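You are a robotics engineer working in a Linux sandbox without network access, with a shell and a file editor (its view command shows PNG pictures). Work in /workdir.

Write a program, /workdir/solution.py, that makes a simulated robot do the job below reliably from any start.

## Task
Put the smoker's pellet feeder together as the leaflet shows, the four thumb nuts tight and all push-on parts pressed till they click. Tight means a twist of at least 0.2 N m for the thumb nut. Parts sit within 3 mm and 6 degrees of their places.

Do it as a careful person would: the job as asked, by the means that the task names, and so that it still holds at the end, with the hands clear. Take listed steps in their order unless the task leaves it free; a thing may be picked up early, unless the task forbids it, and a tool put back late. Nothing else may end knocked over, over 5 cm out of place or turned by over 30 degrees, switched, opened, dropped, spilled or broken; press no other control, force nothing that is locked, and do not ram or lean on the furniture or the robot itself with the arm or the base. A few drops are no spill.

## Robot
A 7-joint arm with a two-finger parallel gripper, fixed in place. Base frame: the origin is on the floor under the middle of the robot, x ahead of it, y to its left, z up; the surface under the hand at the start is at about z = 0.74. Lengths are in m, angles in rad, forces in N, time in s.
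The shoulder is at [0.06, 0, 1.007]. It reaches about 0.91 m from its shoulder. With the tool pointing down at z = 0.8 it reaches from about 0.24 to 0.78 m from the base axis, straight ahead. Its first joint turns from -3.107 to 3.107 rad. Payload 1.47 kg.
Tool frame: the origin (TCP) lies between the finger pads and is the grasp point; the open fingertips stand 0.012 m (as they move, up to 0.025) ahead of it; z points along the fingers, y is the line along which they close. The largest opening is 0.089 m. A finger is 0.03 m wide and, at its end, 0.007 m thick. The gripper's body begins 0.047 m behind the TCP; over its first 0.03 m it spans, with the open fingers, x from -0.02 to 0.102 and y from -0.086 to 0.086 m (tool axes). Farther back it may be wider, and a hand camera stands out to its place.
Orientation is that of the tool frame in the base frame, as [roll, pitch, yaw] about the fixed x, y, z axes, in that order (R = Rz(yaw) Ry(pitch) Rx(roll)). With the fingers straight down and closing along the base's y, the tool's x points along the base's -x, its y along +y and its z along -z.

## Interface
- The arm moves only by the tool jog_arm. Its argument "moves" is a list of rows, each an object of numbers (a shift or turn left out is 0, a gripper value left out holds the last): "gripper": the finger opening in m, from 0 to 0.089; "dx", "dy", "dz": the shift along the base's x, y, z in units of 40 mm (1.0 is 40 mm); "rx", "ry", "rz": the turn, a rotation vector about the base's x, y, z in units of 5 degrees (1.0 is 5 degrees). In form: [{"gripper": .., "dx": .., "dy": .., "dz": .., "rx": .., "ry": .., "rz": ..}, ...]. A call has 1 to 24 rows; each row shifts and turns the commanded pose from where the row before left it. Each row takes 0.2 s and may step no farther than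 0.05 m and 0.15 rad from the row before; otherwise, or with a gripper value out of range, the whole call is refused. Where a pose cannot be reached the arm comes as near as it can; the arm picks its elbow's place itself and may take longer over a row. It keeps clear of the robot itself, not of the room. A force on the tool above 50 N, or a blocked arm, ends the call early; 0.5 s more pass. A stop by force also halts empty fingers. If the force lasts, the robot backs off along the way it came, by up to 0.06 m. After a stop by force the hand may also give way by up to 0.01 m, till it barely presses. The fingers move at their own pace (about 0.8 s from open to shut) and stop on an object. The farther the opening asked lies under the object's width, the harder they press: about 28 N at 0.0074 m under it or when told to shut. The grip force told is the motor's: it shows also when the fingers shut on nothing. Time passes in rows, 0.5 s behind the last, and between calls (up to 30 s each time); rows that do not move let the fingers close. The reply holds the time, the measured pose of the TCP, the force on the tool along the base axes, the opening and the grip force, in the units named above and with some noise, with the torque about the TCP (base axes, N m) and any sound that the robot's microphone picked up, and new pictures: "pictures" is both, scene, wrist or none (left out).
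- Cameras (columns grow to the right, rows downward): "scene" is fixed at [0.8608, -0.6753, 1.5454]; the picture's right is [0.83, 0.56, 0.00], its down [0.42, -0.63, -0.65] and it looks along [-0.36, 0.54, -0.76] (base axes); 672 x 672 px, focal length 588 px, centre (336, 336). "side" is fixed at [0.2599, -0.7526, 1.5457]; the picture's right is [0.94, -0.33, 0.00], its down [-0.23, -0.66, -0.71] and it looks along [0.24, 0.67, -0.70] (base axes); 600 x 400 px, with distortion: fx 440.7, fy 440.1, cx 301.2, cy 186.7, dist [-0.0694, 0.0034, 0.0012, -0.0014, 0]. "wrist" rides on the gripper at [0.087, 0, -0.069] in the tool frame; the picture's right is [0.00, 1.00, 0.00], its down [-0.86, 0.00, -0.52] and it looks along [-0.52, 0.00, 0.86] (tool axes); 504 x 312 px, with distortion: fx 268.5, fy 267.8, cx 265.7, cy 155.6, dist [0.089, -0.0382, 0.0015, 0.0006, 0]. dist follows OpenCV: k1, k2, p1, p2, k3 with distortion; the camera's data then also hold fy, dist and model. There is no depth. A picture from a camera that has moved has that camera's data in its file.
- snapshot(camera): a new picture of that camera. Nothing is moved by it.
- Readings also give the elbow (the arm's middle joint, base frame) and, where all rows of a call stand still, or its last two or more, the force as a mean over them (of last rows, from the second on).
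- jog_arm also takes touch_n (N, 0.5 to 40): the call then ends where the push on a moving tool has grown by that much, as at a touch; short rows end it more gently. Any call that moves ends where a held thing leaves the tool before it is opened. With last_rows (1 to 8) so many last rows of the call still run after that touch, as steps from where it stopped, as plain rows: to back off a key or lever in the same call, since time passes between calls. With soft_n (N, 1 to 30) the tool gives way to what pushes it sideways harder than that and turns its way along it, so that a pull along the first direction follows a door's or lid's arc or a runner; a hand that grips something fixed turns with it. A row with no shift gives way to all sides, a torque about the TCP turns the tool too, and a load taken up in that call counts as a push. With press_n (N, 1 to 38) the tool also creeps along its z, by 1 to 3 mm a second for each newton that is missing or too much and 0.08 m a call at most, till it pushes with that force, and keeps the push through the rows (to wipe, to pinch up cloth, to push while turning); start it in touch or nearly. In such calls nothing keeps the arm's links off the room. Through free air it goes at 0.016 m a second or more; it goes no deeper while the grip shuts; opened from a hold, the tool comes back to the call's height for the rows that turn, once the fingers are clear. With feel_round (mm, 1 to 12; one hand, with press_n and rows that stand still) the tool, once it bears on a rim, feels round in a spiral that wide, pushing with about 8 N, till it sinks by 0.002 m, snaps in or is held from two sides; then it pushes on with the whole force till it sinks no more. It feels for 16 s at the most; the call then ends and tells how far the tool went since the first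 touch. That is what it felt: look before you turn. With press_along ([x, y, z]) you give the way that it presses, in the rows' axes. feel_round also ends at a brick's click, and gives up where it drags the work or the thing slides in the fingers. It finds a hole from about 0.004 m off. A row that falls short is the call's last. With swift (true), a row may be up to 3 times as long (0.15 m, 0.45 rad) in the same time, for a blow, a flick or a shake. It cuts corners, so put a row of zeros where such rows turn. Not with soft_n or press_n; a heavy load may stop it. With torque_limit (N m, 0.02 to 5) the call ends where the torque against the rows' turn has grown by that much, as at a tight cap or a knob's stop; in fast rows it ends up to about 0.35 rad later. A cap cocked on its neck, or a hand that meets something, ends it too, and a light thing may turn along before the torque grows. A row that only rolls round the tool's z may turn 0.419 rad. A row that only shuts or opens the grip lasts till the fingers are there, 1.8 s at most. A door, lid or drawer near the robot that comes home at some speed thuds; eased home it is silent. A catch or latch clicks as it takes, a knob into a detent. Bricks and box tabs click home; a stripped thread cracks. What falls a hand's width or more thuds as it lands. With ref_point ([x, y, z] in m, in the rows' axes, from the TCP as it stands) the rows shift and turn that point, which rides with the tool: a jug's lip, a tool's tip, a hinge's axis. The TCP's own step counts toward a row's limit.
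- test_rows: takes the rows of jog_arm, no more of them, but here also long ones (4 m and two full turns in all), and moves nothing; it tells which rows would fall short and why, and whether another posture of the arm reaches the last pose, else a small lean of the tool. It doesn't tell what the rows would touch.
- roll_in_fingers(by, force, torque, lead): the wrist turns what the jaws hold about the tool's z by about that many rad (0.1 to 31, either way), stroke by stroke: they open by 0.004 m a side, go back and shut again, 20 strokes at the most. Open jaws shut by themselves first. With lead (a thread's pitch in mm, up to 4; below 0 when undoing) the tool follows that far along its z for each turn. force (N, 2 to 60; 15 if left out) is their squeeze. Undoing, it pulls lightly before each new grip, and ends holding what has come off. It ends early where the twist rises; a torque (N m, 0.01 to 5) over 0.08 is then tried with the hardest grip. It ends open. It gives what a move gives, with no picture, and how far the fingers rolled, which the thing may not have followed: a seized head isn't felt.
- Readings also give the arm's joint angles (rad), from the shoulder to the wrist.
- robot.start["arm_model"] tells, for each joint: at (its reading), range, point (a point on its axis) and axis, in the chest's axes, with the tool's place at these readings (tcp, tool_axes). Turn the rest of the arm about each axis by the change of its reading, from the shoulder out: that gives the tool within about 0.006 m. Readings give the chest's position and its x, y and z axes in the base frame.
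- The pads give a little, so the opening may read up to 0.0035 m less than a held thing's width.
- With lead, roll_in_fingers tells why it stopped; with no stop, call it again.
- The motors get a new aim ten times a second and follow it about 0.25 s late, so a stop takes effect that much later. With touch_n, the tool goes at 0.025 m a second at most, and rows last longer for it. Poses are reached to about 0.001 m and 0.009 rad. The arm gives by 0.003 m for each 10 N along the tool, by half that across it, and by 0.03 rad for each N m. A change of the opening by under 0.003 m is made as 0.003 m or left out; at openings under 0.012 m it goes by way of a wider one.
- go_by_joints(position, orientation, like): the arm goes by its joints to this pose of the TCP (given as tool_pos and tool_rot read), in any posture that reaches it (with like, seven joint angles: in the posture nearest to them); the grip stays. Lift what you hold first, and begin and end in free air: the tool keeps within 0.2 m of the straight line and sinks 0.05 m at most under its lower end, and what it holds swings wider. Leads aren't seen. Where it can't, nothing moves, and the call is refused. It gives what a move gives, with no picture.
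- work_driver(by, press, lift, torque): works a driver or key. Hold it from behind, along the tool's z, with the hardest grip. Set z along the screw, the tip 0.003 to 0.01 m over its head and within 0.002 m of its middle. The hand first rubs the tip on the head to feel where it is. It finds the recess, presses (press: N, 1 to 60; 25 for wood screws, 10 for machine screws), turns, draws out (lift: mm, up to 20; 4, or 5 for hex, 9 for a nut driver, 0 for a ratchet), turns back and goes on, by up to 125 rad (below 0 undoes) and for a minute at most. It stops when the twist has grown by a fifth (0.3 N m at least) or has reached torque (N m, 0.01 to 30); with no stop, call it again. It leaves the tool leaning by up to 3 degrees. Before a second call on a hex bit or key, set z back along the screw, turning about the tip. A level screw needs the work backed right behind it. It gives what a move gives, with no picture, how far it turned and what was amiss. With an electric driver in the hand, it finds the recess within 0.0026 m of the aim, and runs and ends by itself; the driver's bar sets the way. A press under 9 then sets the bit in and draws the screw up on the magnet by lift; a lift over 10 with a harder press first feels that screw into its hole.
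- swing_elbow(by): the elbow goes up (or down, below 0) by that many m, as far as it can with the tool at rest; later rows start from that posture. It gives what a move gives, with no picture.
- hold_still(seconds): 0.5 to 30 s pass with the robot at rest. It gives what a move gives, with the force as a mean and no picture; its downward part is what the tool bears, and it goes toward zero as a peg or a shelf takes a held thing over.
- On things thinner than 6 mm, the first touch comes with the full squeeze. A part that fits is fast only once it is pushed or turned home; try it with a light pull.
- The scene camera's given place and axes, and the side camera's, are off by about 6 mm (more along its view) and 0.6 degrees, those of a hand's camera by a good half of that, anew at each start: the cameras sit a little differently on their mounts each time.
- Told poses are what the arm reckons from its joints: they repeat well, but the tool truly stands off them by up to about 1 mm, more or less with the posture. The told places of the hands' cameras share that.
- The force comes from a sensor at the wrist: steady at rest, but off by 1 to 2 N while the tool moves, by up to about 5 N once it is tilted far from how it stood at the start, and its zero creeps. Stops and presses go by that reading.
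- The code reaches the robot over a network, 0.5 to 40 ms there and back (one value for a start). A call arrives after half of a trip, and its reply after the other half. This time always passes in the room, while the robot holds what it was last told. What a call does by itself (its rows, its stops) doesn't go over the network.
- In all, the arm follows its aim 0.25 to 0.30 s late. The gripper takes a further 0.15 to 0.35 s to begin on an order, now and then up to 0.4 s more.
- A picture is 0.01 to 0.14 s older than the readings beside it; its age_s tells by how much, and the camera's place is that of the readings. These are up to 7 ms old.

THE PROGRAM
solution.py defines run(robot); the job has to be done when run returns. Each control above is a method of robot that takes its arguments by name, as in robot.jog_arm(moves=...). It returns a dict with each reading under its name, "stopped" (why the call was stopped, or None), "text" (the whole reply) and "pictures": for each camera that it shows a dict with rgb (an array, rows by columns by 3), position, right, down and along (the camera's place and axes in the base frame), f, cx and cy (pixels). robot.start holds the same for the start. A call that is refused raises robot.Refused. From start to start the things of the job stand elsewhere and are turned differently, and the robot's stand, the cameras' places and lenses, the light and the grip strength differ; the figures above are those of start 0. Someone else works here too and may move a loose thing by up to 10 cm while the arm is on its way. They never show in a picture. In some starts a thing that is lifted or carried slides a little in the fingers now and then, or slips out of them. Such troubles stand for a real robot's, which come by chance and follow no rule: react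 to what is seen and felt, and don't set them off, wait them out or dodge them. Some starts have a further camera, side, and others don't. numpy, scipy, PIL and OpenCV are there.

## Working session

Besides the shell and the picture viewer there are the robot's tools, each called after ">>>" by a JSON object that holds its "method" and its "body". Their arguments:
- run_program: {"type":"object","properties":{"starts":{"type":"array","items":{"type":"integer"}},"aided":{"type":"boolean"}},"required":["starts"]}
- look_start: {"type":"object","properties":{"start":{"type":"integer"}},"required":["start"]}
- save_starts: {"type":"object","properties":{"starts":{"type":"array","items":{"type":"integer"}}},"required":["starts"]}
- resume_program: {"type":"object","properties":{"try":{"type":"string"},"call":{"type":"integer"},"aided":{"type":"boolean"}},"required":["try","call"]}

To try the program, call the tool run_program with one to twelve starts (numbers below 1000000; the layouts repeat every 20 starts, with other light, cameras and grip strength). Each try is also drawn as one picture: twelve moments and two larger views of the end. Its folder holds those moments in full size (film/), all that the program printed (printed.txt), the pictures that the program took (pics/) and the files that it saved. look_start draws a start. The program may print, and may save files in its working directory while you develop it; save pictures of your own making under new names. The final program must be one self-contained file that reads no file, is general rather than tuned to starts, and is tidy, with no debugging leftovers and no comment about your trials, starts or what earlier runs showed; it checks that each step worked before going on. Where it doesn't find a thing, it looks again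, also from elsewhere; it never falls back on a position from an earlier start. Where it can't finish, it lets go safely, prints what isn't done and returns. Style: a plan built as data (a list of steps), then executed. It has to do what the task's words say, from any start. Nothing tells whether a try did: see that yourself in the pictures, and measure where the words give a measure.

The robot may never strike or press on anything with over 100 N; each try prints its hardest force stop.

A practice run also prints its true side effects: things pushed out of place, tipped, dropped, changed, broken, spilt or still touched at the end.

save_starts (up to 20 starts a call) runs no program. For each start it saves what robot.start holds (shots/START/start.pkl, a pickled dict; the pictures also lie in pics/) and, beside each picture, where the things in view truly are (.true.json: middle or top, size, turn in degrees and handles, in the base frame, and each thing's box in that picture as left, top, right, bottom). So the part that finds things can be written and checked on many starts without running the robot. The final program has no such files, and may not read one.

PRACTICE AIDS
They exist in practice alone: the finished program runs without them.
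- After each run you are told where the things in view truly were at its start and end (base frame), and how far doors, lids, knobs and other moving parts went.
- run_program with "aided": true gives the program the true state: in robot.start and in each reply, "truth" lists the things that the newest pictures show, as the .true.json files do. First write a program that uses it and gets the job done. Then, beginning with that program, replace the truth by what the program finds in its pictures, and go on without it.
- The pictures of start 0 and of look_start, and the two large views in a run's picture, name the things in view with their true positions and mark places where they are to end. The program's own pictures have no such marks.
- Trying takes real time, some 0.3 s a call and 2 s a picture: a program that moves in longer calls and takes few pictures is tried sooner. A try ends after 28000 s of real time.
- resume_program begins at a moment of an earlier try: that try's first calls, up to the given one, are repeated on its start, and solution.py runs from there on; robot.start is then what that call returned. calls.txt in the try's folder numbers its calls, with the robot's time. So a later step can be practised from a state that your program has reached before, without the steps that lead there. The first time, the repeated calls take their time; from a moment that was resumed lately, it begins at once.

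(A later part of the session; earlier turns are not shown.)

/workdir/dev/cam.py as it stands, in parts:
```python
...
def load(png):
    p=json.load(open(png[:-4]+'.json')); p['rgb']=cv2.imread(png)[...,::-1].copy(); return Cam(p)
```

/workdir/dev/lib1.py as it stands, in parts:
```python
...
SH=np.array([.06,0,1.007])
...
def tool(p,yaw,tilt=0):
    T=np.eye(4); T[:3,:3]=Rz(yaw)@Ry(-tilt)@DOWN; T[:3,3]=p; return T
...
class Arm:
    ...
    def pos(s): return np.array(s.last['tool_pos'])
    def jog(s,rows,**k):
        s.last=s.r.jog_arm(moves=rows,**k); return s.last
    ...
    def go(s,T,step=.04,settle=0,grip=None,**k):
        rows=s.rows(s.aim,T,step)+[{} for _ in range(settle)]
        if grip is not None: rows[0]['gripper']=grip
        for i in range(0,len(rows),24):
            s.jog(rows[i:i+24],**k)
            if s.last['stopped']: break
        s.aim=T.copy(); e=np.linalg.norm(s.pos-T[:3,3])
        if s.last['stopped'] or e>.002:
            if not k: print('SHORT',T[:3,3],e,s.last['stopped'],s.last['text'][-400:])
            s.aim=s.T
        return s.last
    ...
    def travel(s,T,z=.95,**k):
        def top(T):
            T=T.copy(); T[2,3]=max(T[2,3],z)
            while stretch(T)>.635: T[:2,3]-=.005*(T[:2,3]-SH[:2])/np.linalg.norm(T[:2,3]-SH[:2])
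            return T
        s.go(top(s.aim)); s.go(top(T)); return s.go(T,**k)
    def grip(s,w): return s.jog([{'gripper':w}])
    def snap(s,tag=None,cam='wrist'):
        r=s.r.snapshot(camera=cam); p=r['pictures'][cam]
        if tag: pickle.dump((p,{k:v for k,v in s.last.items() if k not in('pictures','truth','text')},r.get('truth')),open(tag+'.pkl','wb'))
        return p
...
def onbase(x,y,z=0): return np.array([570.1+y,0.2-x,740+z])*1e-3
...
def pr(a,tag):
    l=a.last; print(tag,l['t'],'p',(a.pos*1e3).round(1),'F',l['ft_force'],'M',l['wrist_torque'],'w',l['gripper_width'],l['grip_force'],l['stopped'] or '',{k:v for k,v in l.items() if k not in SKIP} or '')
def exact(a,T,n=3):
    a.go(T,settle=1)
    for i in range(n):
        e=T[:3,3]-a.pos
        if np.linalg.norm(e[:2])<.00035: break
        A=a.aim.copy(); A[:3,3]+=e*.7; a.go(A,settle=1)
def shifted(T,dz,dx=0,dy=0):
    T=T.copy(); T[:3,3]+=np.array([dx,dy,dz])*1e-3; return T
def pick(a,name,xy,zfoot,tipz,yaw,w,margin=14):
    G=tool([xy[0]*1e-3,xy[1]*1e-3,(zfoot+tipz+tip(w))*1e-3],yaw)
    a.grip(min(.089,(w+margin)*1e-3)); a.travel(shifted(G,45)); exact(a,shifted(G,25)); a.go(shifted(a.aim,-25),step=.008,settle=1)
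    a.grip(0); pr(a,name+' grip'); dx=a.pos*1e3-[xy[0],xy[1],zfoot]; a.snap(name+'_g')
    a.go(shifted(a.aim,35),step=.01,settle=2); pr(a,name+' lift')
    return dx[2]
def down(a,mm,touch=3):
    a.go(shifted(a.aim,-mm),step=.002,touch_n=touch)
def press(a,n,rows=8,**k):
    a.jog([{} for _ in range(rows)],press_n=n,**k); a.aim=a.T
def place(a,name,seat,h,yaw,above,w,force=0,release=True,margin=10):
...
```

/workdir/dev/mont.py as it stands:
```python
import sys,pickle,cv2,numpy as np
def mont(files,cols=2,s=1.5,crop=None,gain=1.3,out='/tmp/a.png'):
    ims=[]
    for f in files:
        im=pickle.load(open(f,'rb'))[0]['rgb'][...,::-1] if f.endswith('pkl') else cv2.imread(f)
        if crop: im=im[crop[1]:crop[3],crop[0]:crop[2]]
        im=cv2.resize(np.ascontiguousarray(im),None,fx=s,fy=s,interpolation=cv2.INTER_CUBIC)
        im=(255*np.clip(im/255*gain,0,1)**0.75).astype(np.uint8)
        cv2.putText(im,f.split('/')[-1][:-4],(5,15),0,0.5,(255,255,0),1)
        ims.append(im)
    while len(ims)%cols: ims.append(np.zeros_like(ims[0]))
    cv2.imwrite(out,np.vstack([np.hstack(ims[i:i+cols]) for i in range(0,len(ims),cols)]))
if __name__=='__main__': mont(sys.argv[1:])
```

```bash
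cd /workdir; cat > dev/show.sh <<'EOF'
#!/bin/bash
grep -E " p \[|seat|SHORT|^#" $1/printed.txt | sed -e 's/stopped in row \([0-9]*\): the force on the tool changed.*/TOUCH\1/' | cut -c1-${2:-220}
EOF
chmod +x dev/show.sh; dev/show.sh runs/009_start0 | sed -n '10,42p'; python3 - <<'EOF'
import sys; sys.path.insert(0,'/workdir/dev')
from mont import mont
d='/workdir/runs/009_start0/'
mont([d+f'{t}_{v}.pkl' for t in ('pot','ign','grate','auger','cap','cover') for v in ('a','r')],cols=4,s=1.15,crop=(95,0,435,312))
EOF
```

```text
SHORT [0.5707 0.1285 0.8417] 0.008036168241145785 None .002, 1.569]
ign grip 50.1 p [ 558.8 -394.1  813. ] F [0.0, -0.2, 0.7] M [0.02, -0.04, 0.0] w 0.0158 27.4  
ign lift 51.9 p [ 559.2 -393.7  847.6] F [-0.5, 0.1, -0.3] M [-0.02, -0.07, -0.01] w 0.0158 28.0  
ign seat tcp [624.1 152.2 813. ]
 above 59.3 p [624.3 152.3 849.1] F [-0.4, -0.1, 0.1] M [0.02, -0.07, 0.0] w 0.0158 28.4  
 touch 61.3 p [624.6 152.2 840.8] F [-0.1, 0.3, -0.6] M [-0.08, 0.01, 0.0] w 0.0158 28.6 TOUCH7
 press8 63.5 p [624.7 151.8 815.1] F [-0.2, 0.3, 0.0] M [-0.02, 0.0, 0.0] w 0.0158 27.5  
 press25 65.7 p [624.5 152.  813.7] F [-14.4, -4.3, 25.0] M [-0.13, 0.32, 0.03] w 0.0158 27.8  {'heard': 'snap'}
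 open 67.7 p [624.4 152.  813.7] F [-0.3, 0.1, 0.2] M [-0.01, -0.04, 0.0] w 0.0257 0.1  
SHORT [0.6244 0.152  0.8637] 0.014006070112633322 None 0.0, 0.963]
grate grip 82.0 p [487.6 314.4 807.6] F [0.1, 0.0, 0.4] M [0.03, 0.0, 0.01] w 0.0119 27.1  
grate lift 83.8 p [487.6 314.8 843.1] F [-0.1, -0.2, -0.9] M [0.03, -0.02, 0.0] w 0.0119 28.0  
grate seat tcp [570.1 128.2 817.6]
 above 92.2 p [569.3 128.4 863. ] F [-0.1, 0.0, -0.8] M [0.01, -0.01, 0.0] w 0.0119 27.2  
 touch 98.1 p [569.6 128.7 819.5] F [0.3, -0.1, 0.8] M [0.03, 0.05, 0.0] w 0.0119 27.6 TOUCH24
 press8 100.3 p [570.2 129.  819.5] F [-1.7, -0.5, 7.3] M [0.04, 0.09, 0.0] w 0.0119 27.7  
 press10 102.5 p [570.3 129.  819.5] F [-2.6, -0.6, 9.4] M [0.0, 0.13, 0.0] w 0.0119 27.9  
 open 104.5 p [570.2 128.9 819.5] F [0.4, -0.3, 0.2] M [0.04, 0.05, 0.01] w 0.0221 0.1  
SHORT [0.5702 0.1289 0.8695] 0.005309425580983401 None 004, 1.567]
auger grip 118.1 p [706.8  37.6 790.8] F [0.3, 0.0, 0.3] M [-0.01, 0.01, 0.03] w 0.0314 28.0  
auger lift 120.0 p [706.4  37.5 825.5] F [-0.1, -0.2, -1.2] M [0.03, -0.02, 0.0] w 0.0314 27.5  
auger seat tcp [570.1   5.2 833.8]
 above 128.5 p [570.    6.3 855.8] F [-0.3, -0.2, -1.3] M [0.03, -0.04, 0.0] w 0.0314 27.5  
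 touch 132.0 p [570.4   5.9 833.5] F [0.1, 0.1, -0.3] M [-0.02, -0.01, 0.01] w 0.0314 27.7 TOUCH14
 press8 134.2 p [570.6   5.8 833.5] F [-3.4, -0.5, 6.2] M [0.03, 0.03, 0.02] w 0.0314 28.0  
 press6 136.4 p [570.6   5.8 833.5] F [-2.1, -0.4, 4.3] M [0.02, 0.03, 0.03] w 0.0314 27.9  
 open 138.5 p [570.5   5.9 833.5] F [-0.1, -0.3, 0.3] M [0.05, -0.02, 0.01] w 0.0416 0.0  
SHORT [0.5705 0.0059 0.8835] 0.0030166206257997807 None .004, 1.572]
cap grip 153.7 p [ 717.5 -139.8  766.5] F [-0.3, 0.4, 0.6] M [-0.05, -0.06, 0.01] w 0.0399 27.6  
cap lift 155.5 p [ 717.9 -139.6  801.7] F [-0.1, -0.3, 0.3] M [0.05, -0.02, 0.0] w 0.0399 27.5  
cap seat tcp [570.1 -51.8 843.5]
 above 161.4 p [570.4 -51.8 856.3] F [0.0, -0.1, -0.2] M [0.02, -0.01, 0.0] w 0.0399 27.6  
 touch 163.0 p [570.7 -51.5 850.9] F [-0.2, 0.5, 0.0] M [0.0, 0.02, 0.0] w 0.0399 27.6 TOUCH5
```

View /tmp/a.png

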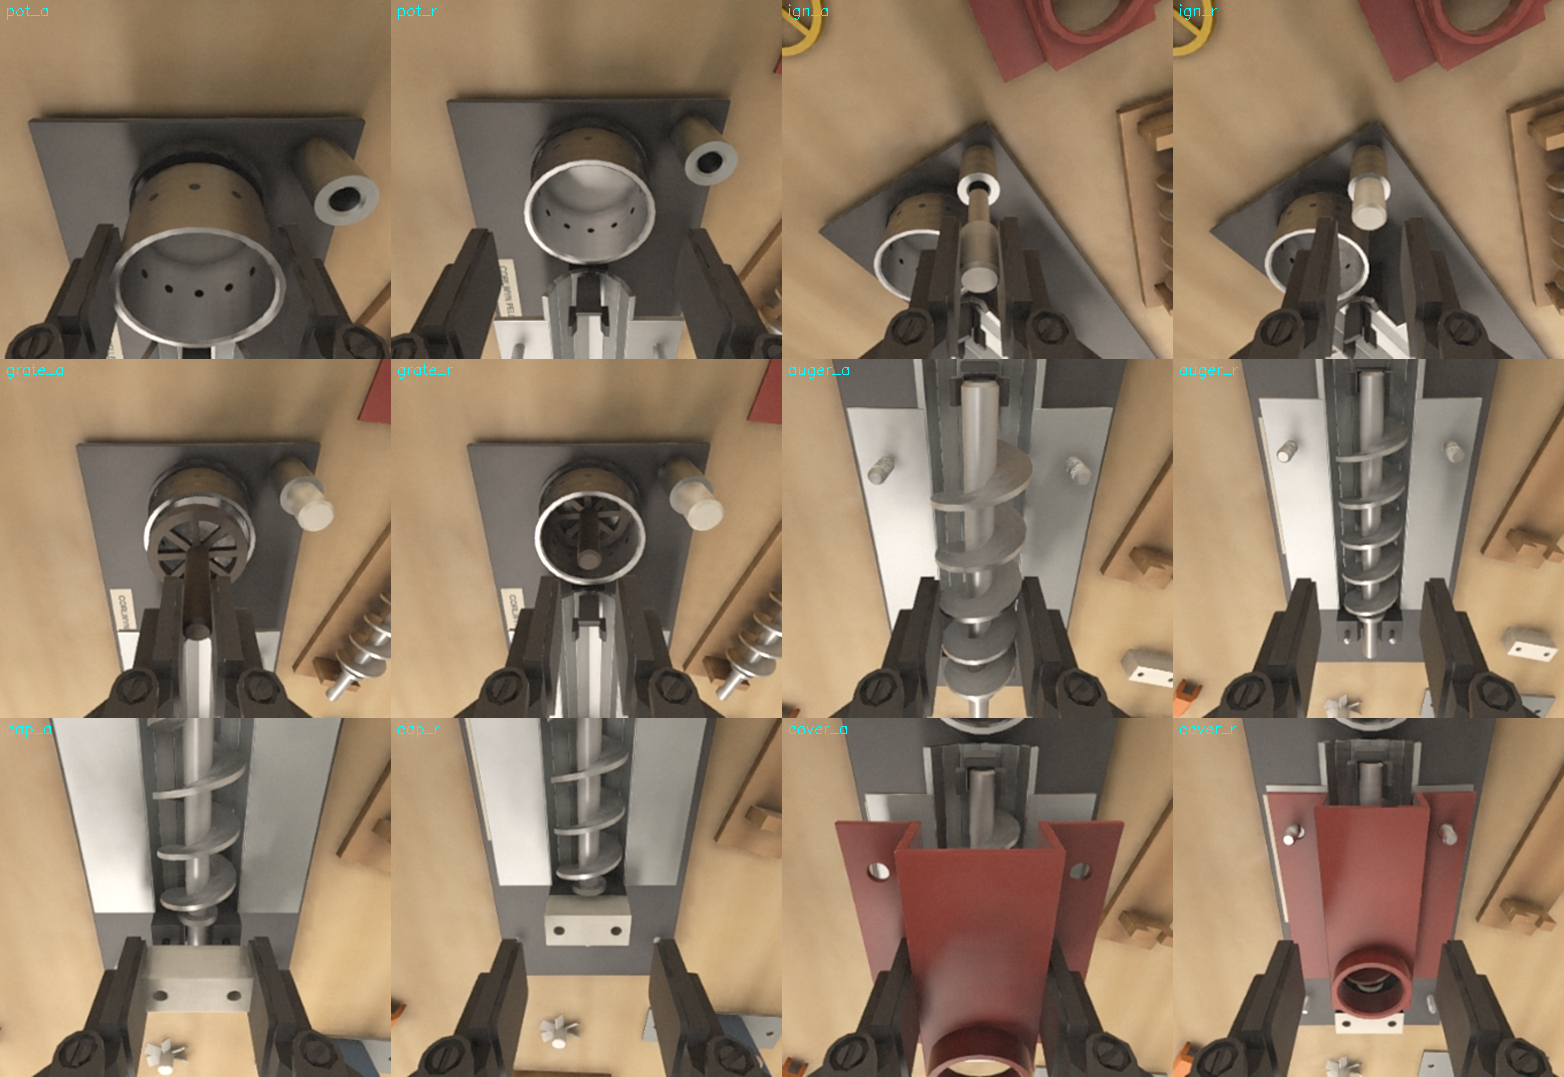

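```bash
cd /workdir; python3 -c "
import pickle
for k in ('pot','ign','grate','cap','cover'): print(k,pickle.load(open(f'runs/009_start0/{k}_r.pkl','rb'))[1]['tool_pos'])"; tail -3 runs/009_start0/calls.txt; sed -i "s/print('SHORT',T\[:3,3\],e,s.last\['stopped'\],s.last\['text'\]\[-400:\])/print('SHORT',(T[:3,3]*1e3).round(1),((s.pos-T[:3,3])*1e3).round(1),s.last['stopped'],[k for k in s.last if 'reach' in k])/; s/e>.002:/e>.003:/; s/l\['stopped'\] or '',{k:v for k,v in l.items() if k not in SKIP}/(l['stopped'] or '')[:50],{k:v for k,v in l.items() if k not in SKIP and not k.startswith('stopped in')}/" dev/lib1.py
cat dev/lib1.py > solution.py; cat >> solution.py <<'EOF'
def run(robot):
    a=Arm(robot)
    h=pick(a,'nut',(491.7,-418.7),752,29,180,26,12); place(a,'nut',onbase(-58,-36,70),h,180,20,26,0,False)
    press(a,5); pr(a,'press5')
    a.snap('n0')
    for i in range(3):
        a.last=robot.roll_in_fingers(by=1.0,lead=1.0); pr(a,'roll'); print(a.last['tool_rot'],a.last['joint angles'][6])
    for i in range(3):
        a.last=robot.roll_in_fingers(by=12.0,lead=1.0,torque=0.3); pr(a,'roll'); print(a.last['tool_rot'],a.last['joint angles'][6])
    a.snap('n1')
EOF
```

```text
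pot [0.57, 0.1282, 0.8337]
ign [0.6248, 0.1521, 0.8497]
grate [0.5699, 0.1288, 0.8642]
cap [0.5701, -0.0522, 0.8815]
cover [0.5702, 0.0181, 0.8841]
140 205.2 s jog_arm
141 207.4 s jog_arm
142 207.5 s snapshot
```

>>> {"method": "resume_program", "body": {"try": "009_start0", "call": 142, "aided": true}}

```text
start 0: the program ran to its end; ended at 433 s after 29 calls; force stops 0; side effects: none; picture: runs/010_start0/film.png
truly, at the start (base frame, m): fire pot middle [0.485, 0.23, 0.761], turned -118.0 degrees; burn grate middle [0.488, 0.314, 0.769], turned -87.0 degrees; auger middle [0.707, 0.037, 0.769], turned -105.0 degrees; trough cover middle [0.716, 0.232, 0.759], turned -97.0 degrees; feed throat middle [0.568, 0.418, 0.766], turned -64.0 degrees; finger guard middle [0.589, 0.28, 0.757], turned -79.0 degrees; gear motor middle [0.7, -0.241, 0.803], turned -94.0 degrees; igniter middle [0.559, -0.394, 0.779], turned -94.0 degrees; bearing cap middle [0.717, -0.141, 0.749], turned -103.0 degrees; coupling clip middle [0.374, -0.221, 0.75], turned -127.0 degrees; cooling fan middle [0.541, -0.253, 0.75], turned -89.0 degrees; fan cowl middle [0.75, -0.387, 0.756], turned -104.0 degrees; thumb nut middle [0.436, -0.355, 0.771], turned -94.0 degrees; thumb nut middle [0.432, -0.415, 0.771], turned -94.0 degrees; thumb nut middle [0.496, -0.359, 0.771], turned -94.0 degrees; thumb nut middle [0.492, -0.419, 0.771], turned -94.0 degrees
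truly, at the end (base frame, m): fire pot middle [0.571, 0.128, 0.77], turned -118.0 degrees; burn grate middle [0.57, 0.129, 0.781], turned -86.0 degrees; auger middle [0.571, 0.005, 0.812], turned -90.0 degrees; trough cover middle [0.571, 0.017, 0.827], turned -90.0 degrees; feed throat middle [0.568, 0.418, 0.766], turned -64.0 degrees; finger guard middle [0.589, 0.28, 0.757], turned -79.0 degrees; gear motor middle [0.7, -0.241, 0.803], turned -94.0 degrees; igniter middle [0.624, 0.152, 0.78], turned -129.0 degrees; bearing cap middle [0.57, -0.052, 0.827], turned -90.0 degrees; coupling clip middle [0.374, -0.221, 0.75], turned -127.0 degrees; cooling fan middle [0.541, -0.253, 0.75], turned -89.0 degrees; fan cowl middle [0.75, -0.387, 0.756], turned -104.0 degrees; thumb nut middle [0.436, -0.355, 0.771], turned -94.0 degrees; thumb nut middle [0.432, -0.414, 0.771], turned -94.0 degrees; thumb nut middle [0.496, -0.359, 0.771], turned -94.0 degrees; thumb nut middle [0.534, 0.058, 0.83], turned -140.0 degrees
nut grip 220.9 p [ 491.7 -418.5  805.7] F [-0.4, -0.5, 0.2] M [0.02, -0.05, 0.01] w 0.0261 27.8  
nut lift 222.8 p [ 491.6 -418.2  841.3] F [-0.2, -0.1, -0.6] M [0.02, -0.03, 0.0] w 0.0261 27.8  
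nut seat tcp [534.1  58.2 863.7]
 above 233.2 p [534.1  58.5 883.9] F [-0.3, -0.2, -0.6] M [0.03, -0.04, 0.01] w 0.0261 28.2  
 touch 235.6 p [534.1  57.9 870.6] F [0.0, -0.1, 0.7] M [0.03, -0.03, 0.0] w 0.0261 28.1 stopped in row 9: the force on the tool changed by 
press5 237.8 p [534.   57.9 870.6] F [-0.7, -1.5, 4.0] M [0.03, 0.01, 0.02] w 0.0261 28.0  
roll 244.4 p [533.7  58.  867.8] F [0.0, -0.1, 0.5] M [0.03, 0.0, 0.01] w 0.0389 0.0  {'fingers rolled': 0.995, 'strokes': 1}
[-3.136, -0.002, -1.002] 1.162
roll 251.2 p [534.1  58.1 867.6] F [-0.3, 0.2, 0.4] M [-0.03, -0.04, 0.01] w 0.0389 0.0  {'fingers rolled': 0.995, 'strokes': 1}
[-3.137, 0.003, -2.002] 2.149
roll 265.4 p [534.5  59.  867.4] F [0.1, -0.1, 0.6] M [0.02, 0.01, 0.0] w 0.0389 0.0  {'fingers rolled': 0.995, 'strokes': 2}
[-3.14, 0.003, -1.938] 2.082
roll 316.2 p [534.1  56.9 866.2] F [-0.1, 0.2, 0.8] M [-0.02, 0.0, 0.01] w 0.0389 0.0  {'fingers rolled': 12.008, 'strokes': 5}
[-3.129, -0.012, -1.365] 1.503
roll 366.2 p [533.7  58.7 863.6] F [-0.1, 0.4, 0.5] M [-0.05, -0.02, 0.0] w 0.0389 0.1  {'fingers rolled': 12.008, 'strokes': 5}
[3.14, -0.024, -0.801] 0.953
roll 432.9 p [534.8  58.3 859.9] F [-0.1, 0.5, 0.4] M [-0.06, -0.01, 0.01] w 0.0389 0.0 the twist at the wrist rose to the torque asked fo {'fingers rolled': 11.362, 'strokes': 8}
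[3.119, -0.012, 0.236] -0.072
```

```bash
cd /workdir; cat >> dev/lib1.py <<'EOF'
def push(a,force,slant=.17,mm=None):
    u=(a.aim[:2,3]-SH[:2]); u/=np.linalg.norm(u); mm=mm or force*.7+6
    T0=a.aim.copy(); a.go(shifted(a.aim,-mm,*(-u*slant*mm)),step=.0015,touch_n=force)
def place2(a,name,seat,h,yaw,above,w,force=0,release=True,margin=10):
    S=tool(seat+[0,0,h*1e-3],yaw); print(name,'seat tcp',(S[:3,3]*1e3).round(1))
    a.travel(shifted(S,above+25),z=1.0); exact(a,shifted(S,above)); pr(a,' above'); a.snap(name+'_a')
    down(a,above+4); pr(a,' touch')
    if force:
        down(a,max(0,(a.pos[2]-S[2,3])*1e3)+8,8); pr(a,' touch8')
        push(a,force); pr(a,' push')
    if release:
        a.grip(min(.089,(w+margin)*1e-3)); pr(a,' open'); a.aim=a.T; a.go(shifted(a.aim,50),step=.01,settle=2); a.snap(name+'_r')
def screw(a,S,yaw,half,limit=.2):
    z0=a.pos[2]; turned=0; n=int(np.ceil(2*half/20)); dz=-2*half/360/n/40
    a.go(tool([S[0],S[1],z0],yaw+half))
    for k in range(60):
        a.jog([{'rz':-2*half/n/5,'dz':dz} for i in range(n)],torque_limit=limit); turned+=2*half
        pr(a,' stroke%d'%k); st=a.last['stopped']; a.aim=tool([S[0],S[1],z0-turned/360e3],yaw-half)
        if st: break
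        a.jog([{'gripper':.034}]+[{'rz':2*half/n/5} for i in range(n)]+[{'gripper':0}])
    a.aim=a.T
    for i in range(2):
        a.jog([{'rz':-.4} for i in range(8)],torque_limit=.3); pr(a,' tight'); print(a.last['tool_rot']); a.aim=a.T
    a.grip(.036); pr(a,' open'); a.aim=a.T; a.go(shifted(a.aim,40),step=.01,settle=2)
EOF
cat dev/lib1.py > solution.py; cat >> solution.py <<'EOF'
def run(robot):
    a=Arm(robot); a.go(shifted(a.aim,40))
    h=pick(a,'nut',(496,-358.8),752,29,180,26,12); S=onbase(-58,36,70); place2(a,'nut',S,h,255,20,26,0,False); screw(a,S,180,75)
    h=pick(a,'motor',(699.9,-250.2),740,96,86.3,56); place2(a,'motor',onbase(128,0,9),h,90,24,56,8)
    h=pick(a,'nut',(436,-354.8),752,29,180,26,12); S=onbase(128,58,12); place2(a,'nut3',S,h,205,20,26,0,False); screw(a,S,180,25); a.snap('nut3_r')
EOF
```

```text
(no output)
```

>>> {"method": "resume_program", "body": {"try": "010_start0", "call": 171, "aided": true}}

```text
start 0: the program ran to its end; ended at 805 s after 193 calls; force stops 0; side effects: none; picture: runs/011_start0/film.png
truly, at the start (base frame, m): fire pot middle [0.485, 0.23, 0.761], turned -118.0 degrees; burn grate middle [0.488, 0.314, 0.769], turned -87.0 degrees; auger middle [0.707, 0.037, 0.769], turned -105.0 degrees; trough cover middle [0.716, 0.232, 0.759], turned -97.0 degrees; feed throat middle [0.568, 0.418, 0.766], turned -64.0 degrees; finger guard middle [0.589, 0.28, 0.757], turned -79.0 degrees; gear motor middle [0.7, -0.241, 0.803], turned -94.0 degrees; igniter middle [0.559, -0.394, 0.779], turned -94.0 degrees; bearing cap middle [0.717, -0.141, 0.749], turned -103.0 degrees; coupling clip middle [0.374, -0.221, 0.75], turned -127.0 degrees; cooling fan middle [0.541, -0.253,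 0.75], turned -89.0 degrees; fan cowl middle [0.75, -0.387, 0.756], turned -104.0 degrees; thumb nut middle [0.436, -0.355, 0.771], turned -94.0 degrees; thumb nut middle [0.432, -0.415, 0.771], turned -94.0 degrees; thumb nut middle [0.496, -0.359, 0.771], turned -94.0 degrees; thumb nut middle [0.492, -0.419, 0.771], turned -94.0 degrees
truly, at the end (base frame, m): fire pot middle [0.571, 0.128, 0.77], turned -118.0 degrees; auger middle [0.57, 0.005, 0.812], turned -90.0 degrees; trough cover middle [0.571, 0.017, 0.827], turned -90.0 degrees; feed throat middle [0.568, 0.418, 0.766], turned -64.0 degrees; finger guard middle [0.589, 0.28, 0.757], turned -79.0 degrees; gear motor middle [0.57, -0.119, 0.812], turned -90.0 degrees; igniter middle [0.624, 0.152, 0.78], turned -129.0 degrees; bearing cap middle [0.57, -0.052, 0.827], turned -90.0 degrees; coupling clip middle [0.374, -0.221, 0.75], turned -127.0 degrees; cooling fan middle [0.541, -0.253, 0.75], turned -89.0 degrees; fan cowl middle [0.75, -0.387, 0.756], turned -104.0 degrees; thumb nut middle [0.628, -0.128, 0.772], turned -91.0 degrees; thumb nut middle [0.432, -0.414, 0.771], turned -94.0 degrees; thumb nut middle [0.606, 0.058, 0.83], turned 166.0 degrees; thumb nut middle [0.534, 0.058, 0.83], turned -139.0 degrees; feeder housing middle [0.57, 0.0, 0.783], turned -90.0 degrees
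.6] F [2.4, -1.9, 0.5] M [-0.03, 0.01, 0.01] w 0.0257 28.2  
 stroke24 720.4 p [ 627.9 -128.4  811.5] F [3.0, -2.2, 0.3] M [0.0, 0.11, 0.02] w 0.0257 28.1  
 stroke25 724.4 p [ 627.5 -128.2  812.4] F [2.8, -2.4, 0.5] M [0.03, 0.0, 0.02] w 0.0261 27.9  
 stroke26 728.4 p [ 627.6 -128.3  812.6] F [1.5, -2.4, 2.6] M [-0.04, -0.02, 0.02] w 0.0261 28.1  
 stroke27 732.4 p [ 628.1 -128.4  811.9] F [4.1, -3.4, 0.4] M [0.05, 0.0, 0.02] w 0.0257 28.4  
 stroke28 736.8 p [ 627.9 -128.4  811.8] F [2.0, -2.0, 0.7] M [0.03, -0.01, 0.03] w 0.0257 28.4  
 stroke29 741.0 p [ 628.  -128.2  812.2] F [2.2, -2.1, 0.8] M [0.08, -0.04, 0.01] w 0.0261 27.9  
 stroke30 745.2 p [ 628.  -128.3  812. ] F [1.6, -2.2, 0.6] M [0.01, -0.05, 0.01] w 0.0261 28.1  
 stroke31 749.2 p [ 628.1 -128.8  812.2] F [1.2, -1.9, 2.4] M [-0.03, -0.02, 0.01] w 0.0261 28.1  
 stroke32 753.2 p [ 628.  -128.6  812. ] F [2.1, -1.8, 0.6] M [-0.08, -0.01, 0.03] w 0.0257 27.8  
 stroke33 757.2 p [ 627.5 -128.2  811.8] F [1.8, -2.3, 0.4] M [0.07, -0.05, 0.0] w 0.0257 27.8  
 stroke34 761.2 p [ 627.4 -128.2  811.8] F [1.9, -1.8, 0.6] M [0.0, -0.07, 0.02] w 0.0261 28.0  
 stroke35 765.4 p [ 627.8 -128.1  812.3] F [2.0, -2.4, 0.0] M [-0.02, -0.07, 0.02] w 0.0261 27.5  
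 stroke36 769.6 p [ 627.9 -128.1  812.6] F [1.2, -2.3, 2.6] M [0.0, -0.02, 0.02] w 0.0257 28.0  
 stroke37 773.6 p [ 628.  -128.2  812.2] F [2.3, -2.3, 0.5] M [0.01, -0.03, 0.01] w 0.0257 27.8  
 stroke38 777.8 p [ 627.8 -128.4  811.7] F [2.2, -2.0, 0.4] M [0.0, 0.01, 0.03] w 0.0261 28.2  
 stroke39 781.6 p [ 627.5 -128.1  812.4] F [1.9, -2.3, 0.9] M [-0.03, -0.07, 0.02] w 0.0261 28.1  
 stroke40 785.6 p [ 627.6 -127.9  812.2] F [1.9, -2.7, 0.8] M [-0.01, -0.05, 0.02] w 0.0261 27.6  
 stroke41 789.7 p [ 627.4 -127.8  812.3] F [2.3, -2.0, 0.3] M [-0.01, -0.04, 0.03] w 0.0257 28.6  
 stroke42 793.7 p [ 627.5 -127.9  812.6] F [1.0, -2.4, 2.1] M [0.04, 0.01, 0.03] w 0.0257 27.9  
 stroke43 797.8 p [ 626.5 -128.   811.9] F [-2.0, 0.3, 1.2] M [-0.03, 0.07, -0.09] w 0.0257 28.1 stopped in row 3: the torque grew by the amount as 
 tight 801.0 p [ 626.7 -127.8  811.9] F [-1.0, 0.0, 0.7] M [-0.01, -0.05, -0.15] w 0.0257 28.0 stopped in row 6: the torque grew by the amount as 
[3.138, 0.004, -0.197]
 tight 802.1 p [ 626.7 -127.8  811.9] F [-0.2, 0.6, 0.1] M [-0.07, -0.04, -0.16] w 0.0257 27.9 stopped in row 3: the torque grew by the amount as 
[3.138, 0.004, -0.227]
 open 803.3 p [ 626.7 -127.8  811.9] F [-0.2, 0.3, 0.2] M [-0.04, -0.03, 0.0] w 0.0356 0.0
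```

```bash
cd /workdir; dev/show.sh runs/011_start0 170 | head -48
```

```text
nut grip 445.6 p [ 495.7 -358.6  805.7] F [-0.6, 0.1, 0.6] M [-0.02, -0.05, 0.01] w 0.0261 27.8  
nut lift 447.5 p [ 496.1 -358.3  840.6] F [0.0, 0.4, -0.5] M [-0.06, -0.01, 0.0] w 0.0261 27.6  
nut seat tcp [606.1  58.2 863.7]
 above 456.0 p [606.3  58.2 883.5] F [0.4, 0.7, -0.3] M [-0.1, 0.07, 0.01] w 0.0261 28.1  
 touch 458.0 p [606.4  58.  875.5] F [-0.1, -0.1, 0.0] M [0.02, -0.01, 0.01] w 0.0261 28.0 TOUCH7
 stroke0 461.0 p [606.   58.4 875.3] F [0.1, -0.3, -0.3] M [0.05, 0.02, 0.01] w 0.0261 27.8  
 stroke1 467.2 p [606.1  57.7 875.1] F [1.0, -2.1, 2.6] M [0.06, -0.14, -0.02] w 0.0261 27.5  
 stroke2 473.4 p [606.3  57.7 874.2] F [-0.4, 0.2, 2.9] M [0.01, 0.09, 0.04] w 0.0257 28.1  
 stroke3 479.4 p [606.2  57.6 873. ] F [0.1, -0.2, 0.9] M [0.03, 0.07, 0.04] w 0.0257 27.6  
 stroke4 485.6 p [606.2  57.7 873.2] F [-0.6, -0.1, 2.9] M [0.0, 0.03, 0.03] w 0.0261 28.1  
 stroke5 491.8 p [606.1  57.6 871.9] F [1.7, -1.7, 0.5] M [0.0, 0.02, -0.01] w 0.0257 28.5  
 stroke6 498.2 p [606.1  57.7 871.1] F [-0.1, -0.1, 3.2] M [-0.01, 0.04, 0.03] w 0.0257 28.6  
 stroke7 504.4 p [605.9  57.6 870.3] F [1.0, -2.2, 3.0] M [-0.03, 0.03, 0.03] w 0.0261 27.9  
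 stroke8 510.4 p [606.   58.2 869.9] F [-0.3, 0.5, 3.9] M [-0.01, 0.04, 0.04] w 0.0257 28.4  
 stroke9 516.6 p [605.9  57.8 868.3] F [0.2, 0.2, 0.6] M [0.01, 0.06, 0.0] w 0.0257 27.6  
 stroke10 522.8 p [606.   57.5 867.1] F [1.7, -2.1, 0.9] M [0.02, 0.04, -0.01] w 0.0261 28.1  
 stroke11 528.8 p [606.2  57.7 867. ] F [-0.4, -0.1, 2.7] M [0.02, 0.07, 0.03] w 0.0257 28.1  
 stroke12 535.0 p [606.3  57.4 866.3] F [2.1, -2.2, 3.0] M [0.04, 0.1, 0.03] w 0.0257 27.9  
 stroke13 541.2 p [606.   57.8 865.5] F [-0.5, -0.3, 1.0] M [0.02, -0.05, 0.03] w 0.0261 27.9  
 stroke14 547.2 p [606.2  57.5 863.9] F [-0.2, -0.2, 0.7] M [0.04, 0.03, 0.03] w 0.0261 27.6  
 stroke15 552.7 p [606.5  57.7 864.2] F [-0.2, 0.4, 0.9] M [0.01, -0.03, -0.27] w 0.0257 27.6 stopped in row 6: the torque grew by the amount as 
 tight 553.8 p [606.6  57.7 864.2] F [0.4, 0.9, 0.6] M [0.0, 0.03, -0.18] w 0.0257 28.0 stopped in row 3: the torque grew by the amount as 
 tight 554.8 p [606.6  57.7 864.2] F [0.5, 0.3, 0.6] M [0.0, 0.07, -0.21] w 0.0257 27.7 stopped in row 3: the torque grew by the amount as 
 open 556.0 p [606.6  57.7 864.2] F [0.2, -0.1, 0.8] M [0.02, 0.03, 0.01] w 0.0356 0.0  
motor grip 572.0 p [ 699.8 -250.2  857.9] F [0.1, -0.8, 1.0] M [-0.01, -0.36, -0.02] w 0.0554 27.7  
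motor lift 573.8 p [ 699.6 -249.7  892.7] F [0.5, 0.0, -4.8] M [0.01, 0.07, 0.01] w 0.0554 27.6  
motor seat tcp [ 570.1 -127.8  866.9]
 above 580.9 p [ 570.2 -128.1  890.7] F [0.4, -0.1, -4.9] M [0.03, 0.05, 0.01] w 0.0554 28.6  
 touch 584.5 p [ 570.1 -128.   866.9] F [0.0, 0.4, -4.3] M [-0.06, -0.1, 0.01] w 0.0554 27.8 TOUCH15
 touch8 585.9 p [ 570.5 -128.   866.9] F [0.7, 0.3, -4.5] M [0.06, 0.08, 0.03] w 0.0554 27.4 TOUCH4
 push 587.4 p [ 569.8 -127.7  866.8] F [-0.3, 0.0, -3.3] M [0.02, -0.02, 0.01] w 0.0554 27.5 TOUCH4
 open 588.7 p [ 570.2 -127.8  866.8] F [0.4, -0.1, 0.6] M [0.03, 0.06, 0.0] w 0.066 0.0  
nut grip 604.7 p [ 436.3 -354.6  805.5] F [0.6, 0.4, 0.9] M [-0.05, 0.09, 0.01] w 0.0261 27.9  
nut lift 606.5 p [ 436.4 -354.6  840.6] F [0.0, -0.3, -0.1] M [0.05, 0.0, 0.0] w 0.0261 27.7  
nut3 seat tcp [ 628.1 -127.8  805.5]
 above 615.9 p [ 627.6 -128.2  825.9] F [0.3, 0.6, -0.4] M [-0.08, 0.05, 0.0] w 0.0261 27.9  
 touch 618.3 p [ 627.8 -128.2  812.2] F [0.5, -0.2, 1.1] M [0.01, 0.04, 0.0] w 0.0261 27.9 TOUCH9
 stroke0 621.2 p [ 627.7 -128.3  812. ] F [2.7, -2.0, -0.4] M [0.05, 0.06, 0.03] w 0.0261 27.6  
 stroke1 625.0 p [ 627.4 -128.2  811.9] F [2.1, -2.3, 0.3] M [0.02, -0.04, 0.03] w 0.0257 28.1  
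 stroke2 629.0 p [ 627.4 -128.   812.1] F [3.0, -2.0, 0.4] M [-0.02, 0.02, 0.03] w 0.0257 28.5  
 stroke3 633.2 p [ 627.9 -128.3  812.1] F [2.6, -2.3, 0.5] M [-0.07, -0.06, 0.02] w 0.0261 27.6  
 stroke4 637.2 p [ 627.5 -128.2  811.7] F [2.5, -2.7, 0.5] M [0.03, -0.01, 0.03] w 0.0261 28.0  
 stroke5 641.2 p [ 627.7 -128.3  811.8] F [2.6, -1.9, 0.7] M [-0.08, 0.04, 0.03] w 0.0257 28.0  
 stroke6 645.4 p [ 627.5 -128.2  811.8] F [2.5, -2.3, 0.7] M [-0.04, -0.05, 0.03] w 0.0257 27.7  
 stroke7 649.9 p [ 627.6 -128.2  812.2] F [1.9, -2.1, 2.1] M [-0.2, -0.01, -0.02] w 0.0257 27.9  
 stroke8 653.9 p [ 627.2 -128.   811.9] F [2.2, -2.3, 0.7] M [-0.02, -0.02, 0.02] w 0.0261 28.0  
 stroke9 657.9 p [ 627.2 -128.1  812.4] F [2.3, -1.8, 0.2] M [-0.16, -0.03, 0.02] w 0.0261 28.3  
 stroke10 662.1 p [ 627.7 -128.4  811.8] F [2.4, -2.2, 1.0] M [-0.03, 0.0, 0.03] w 0.0257 28.0  
```

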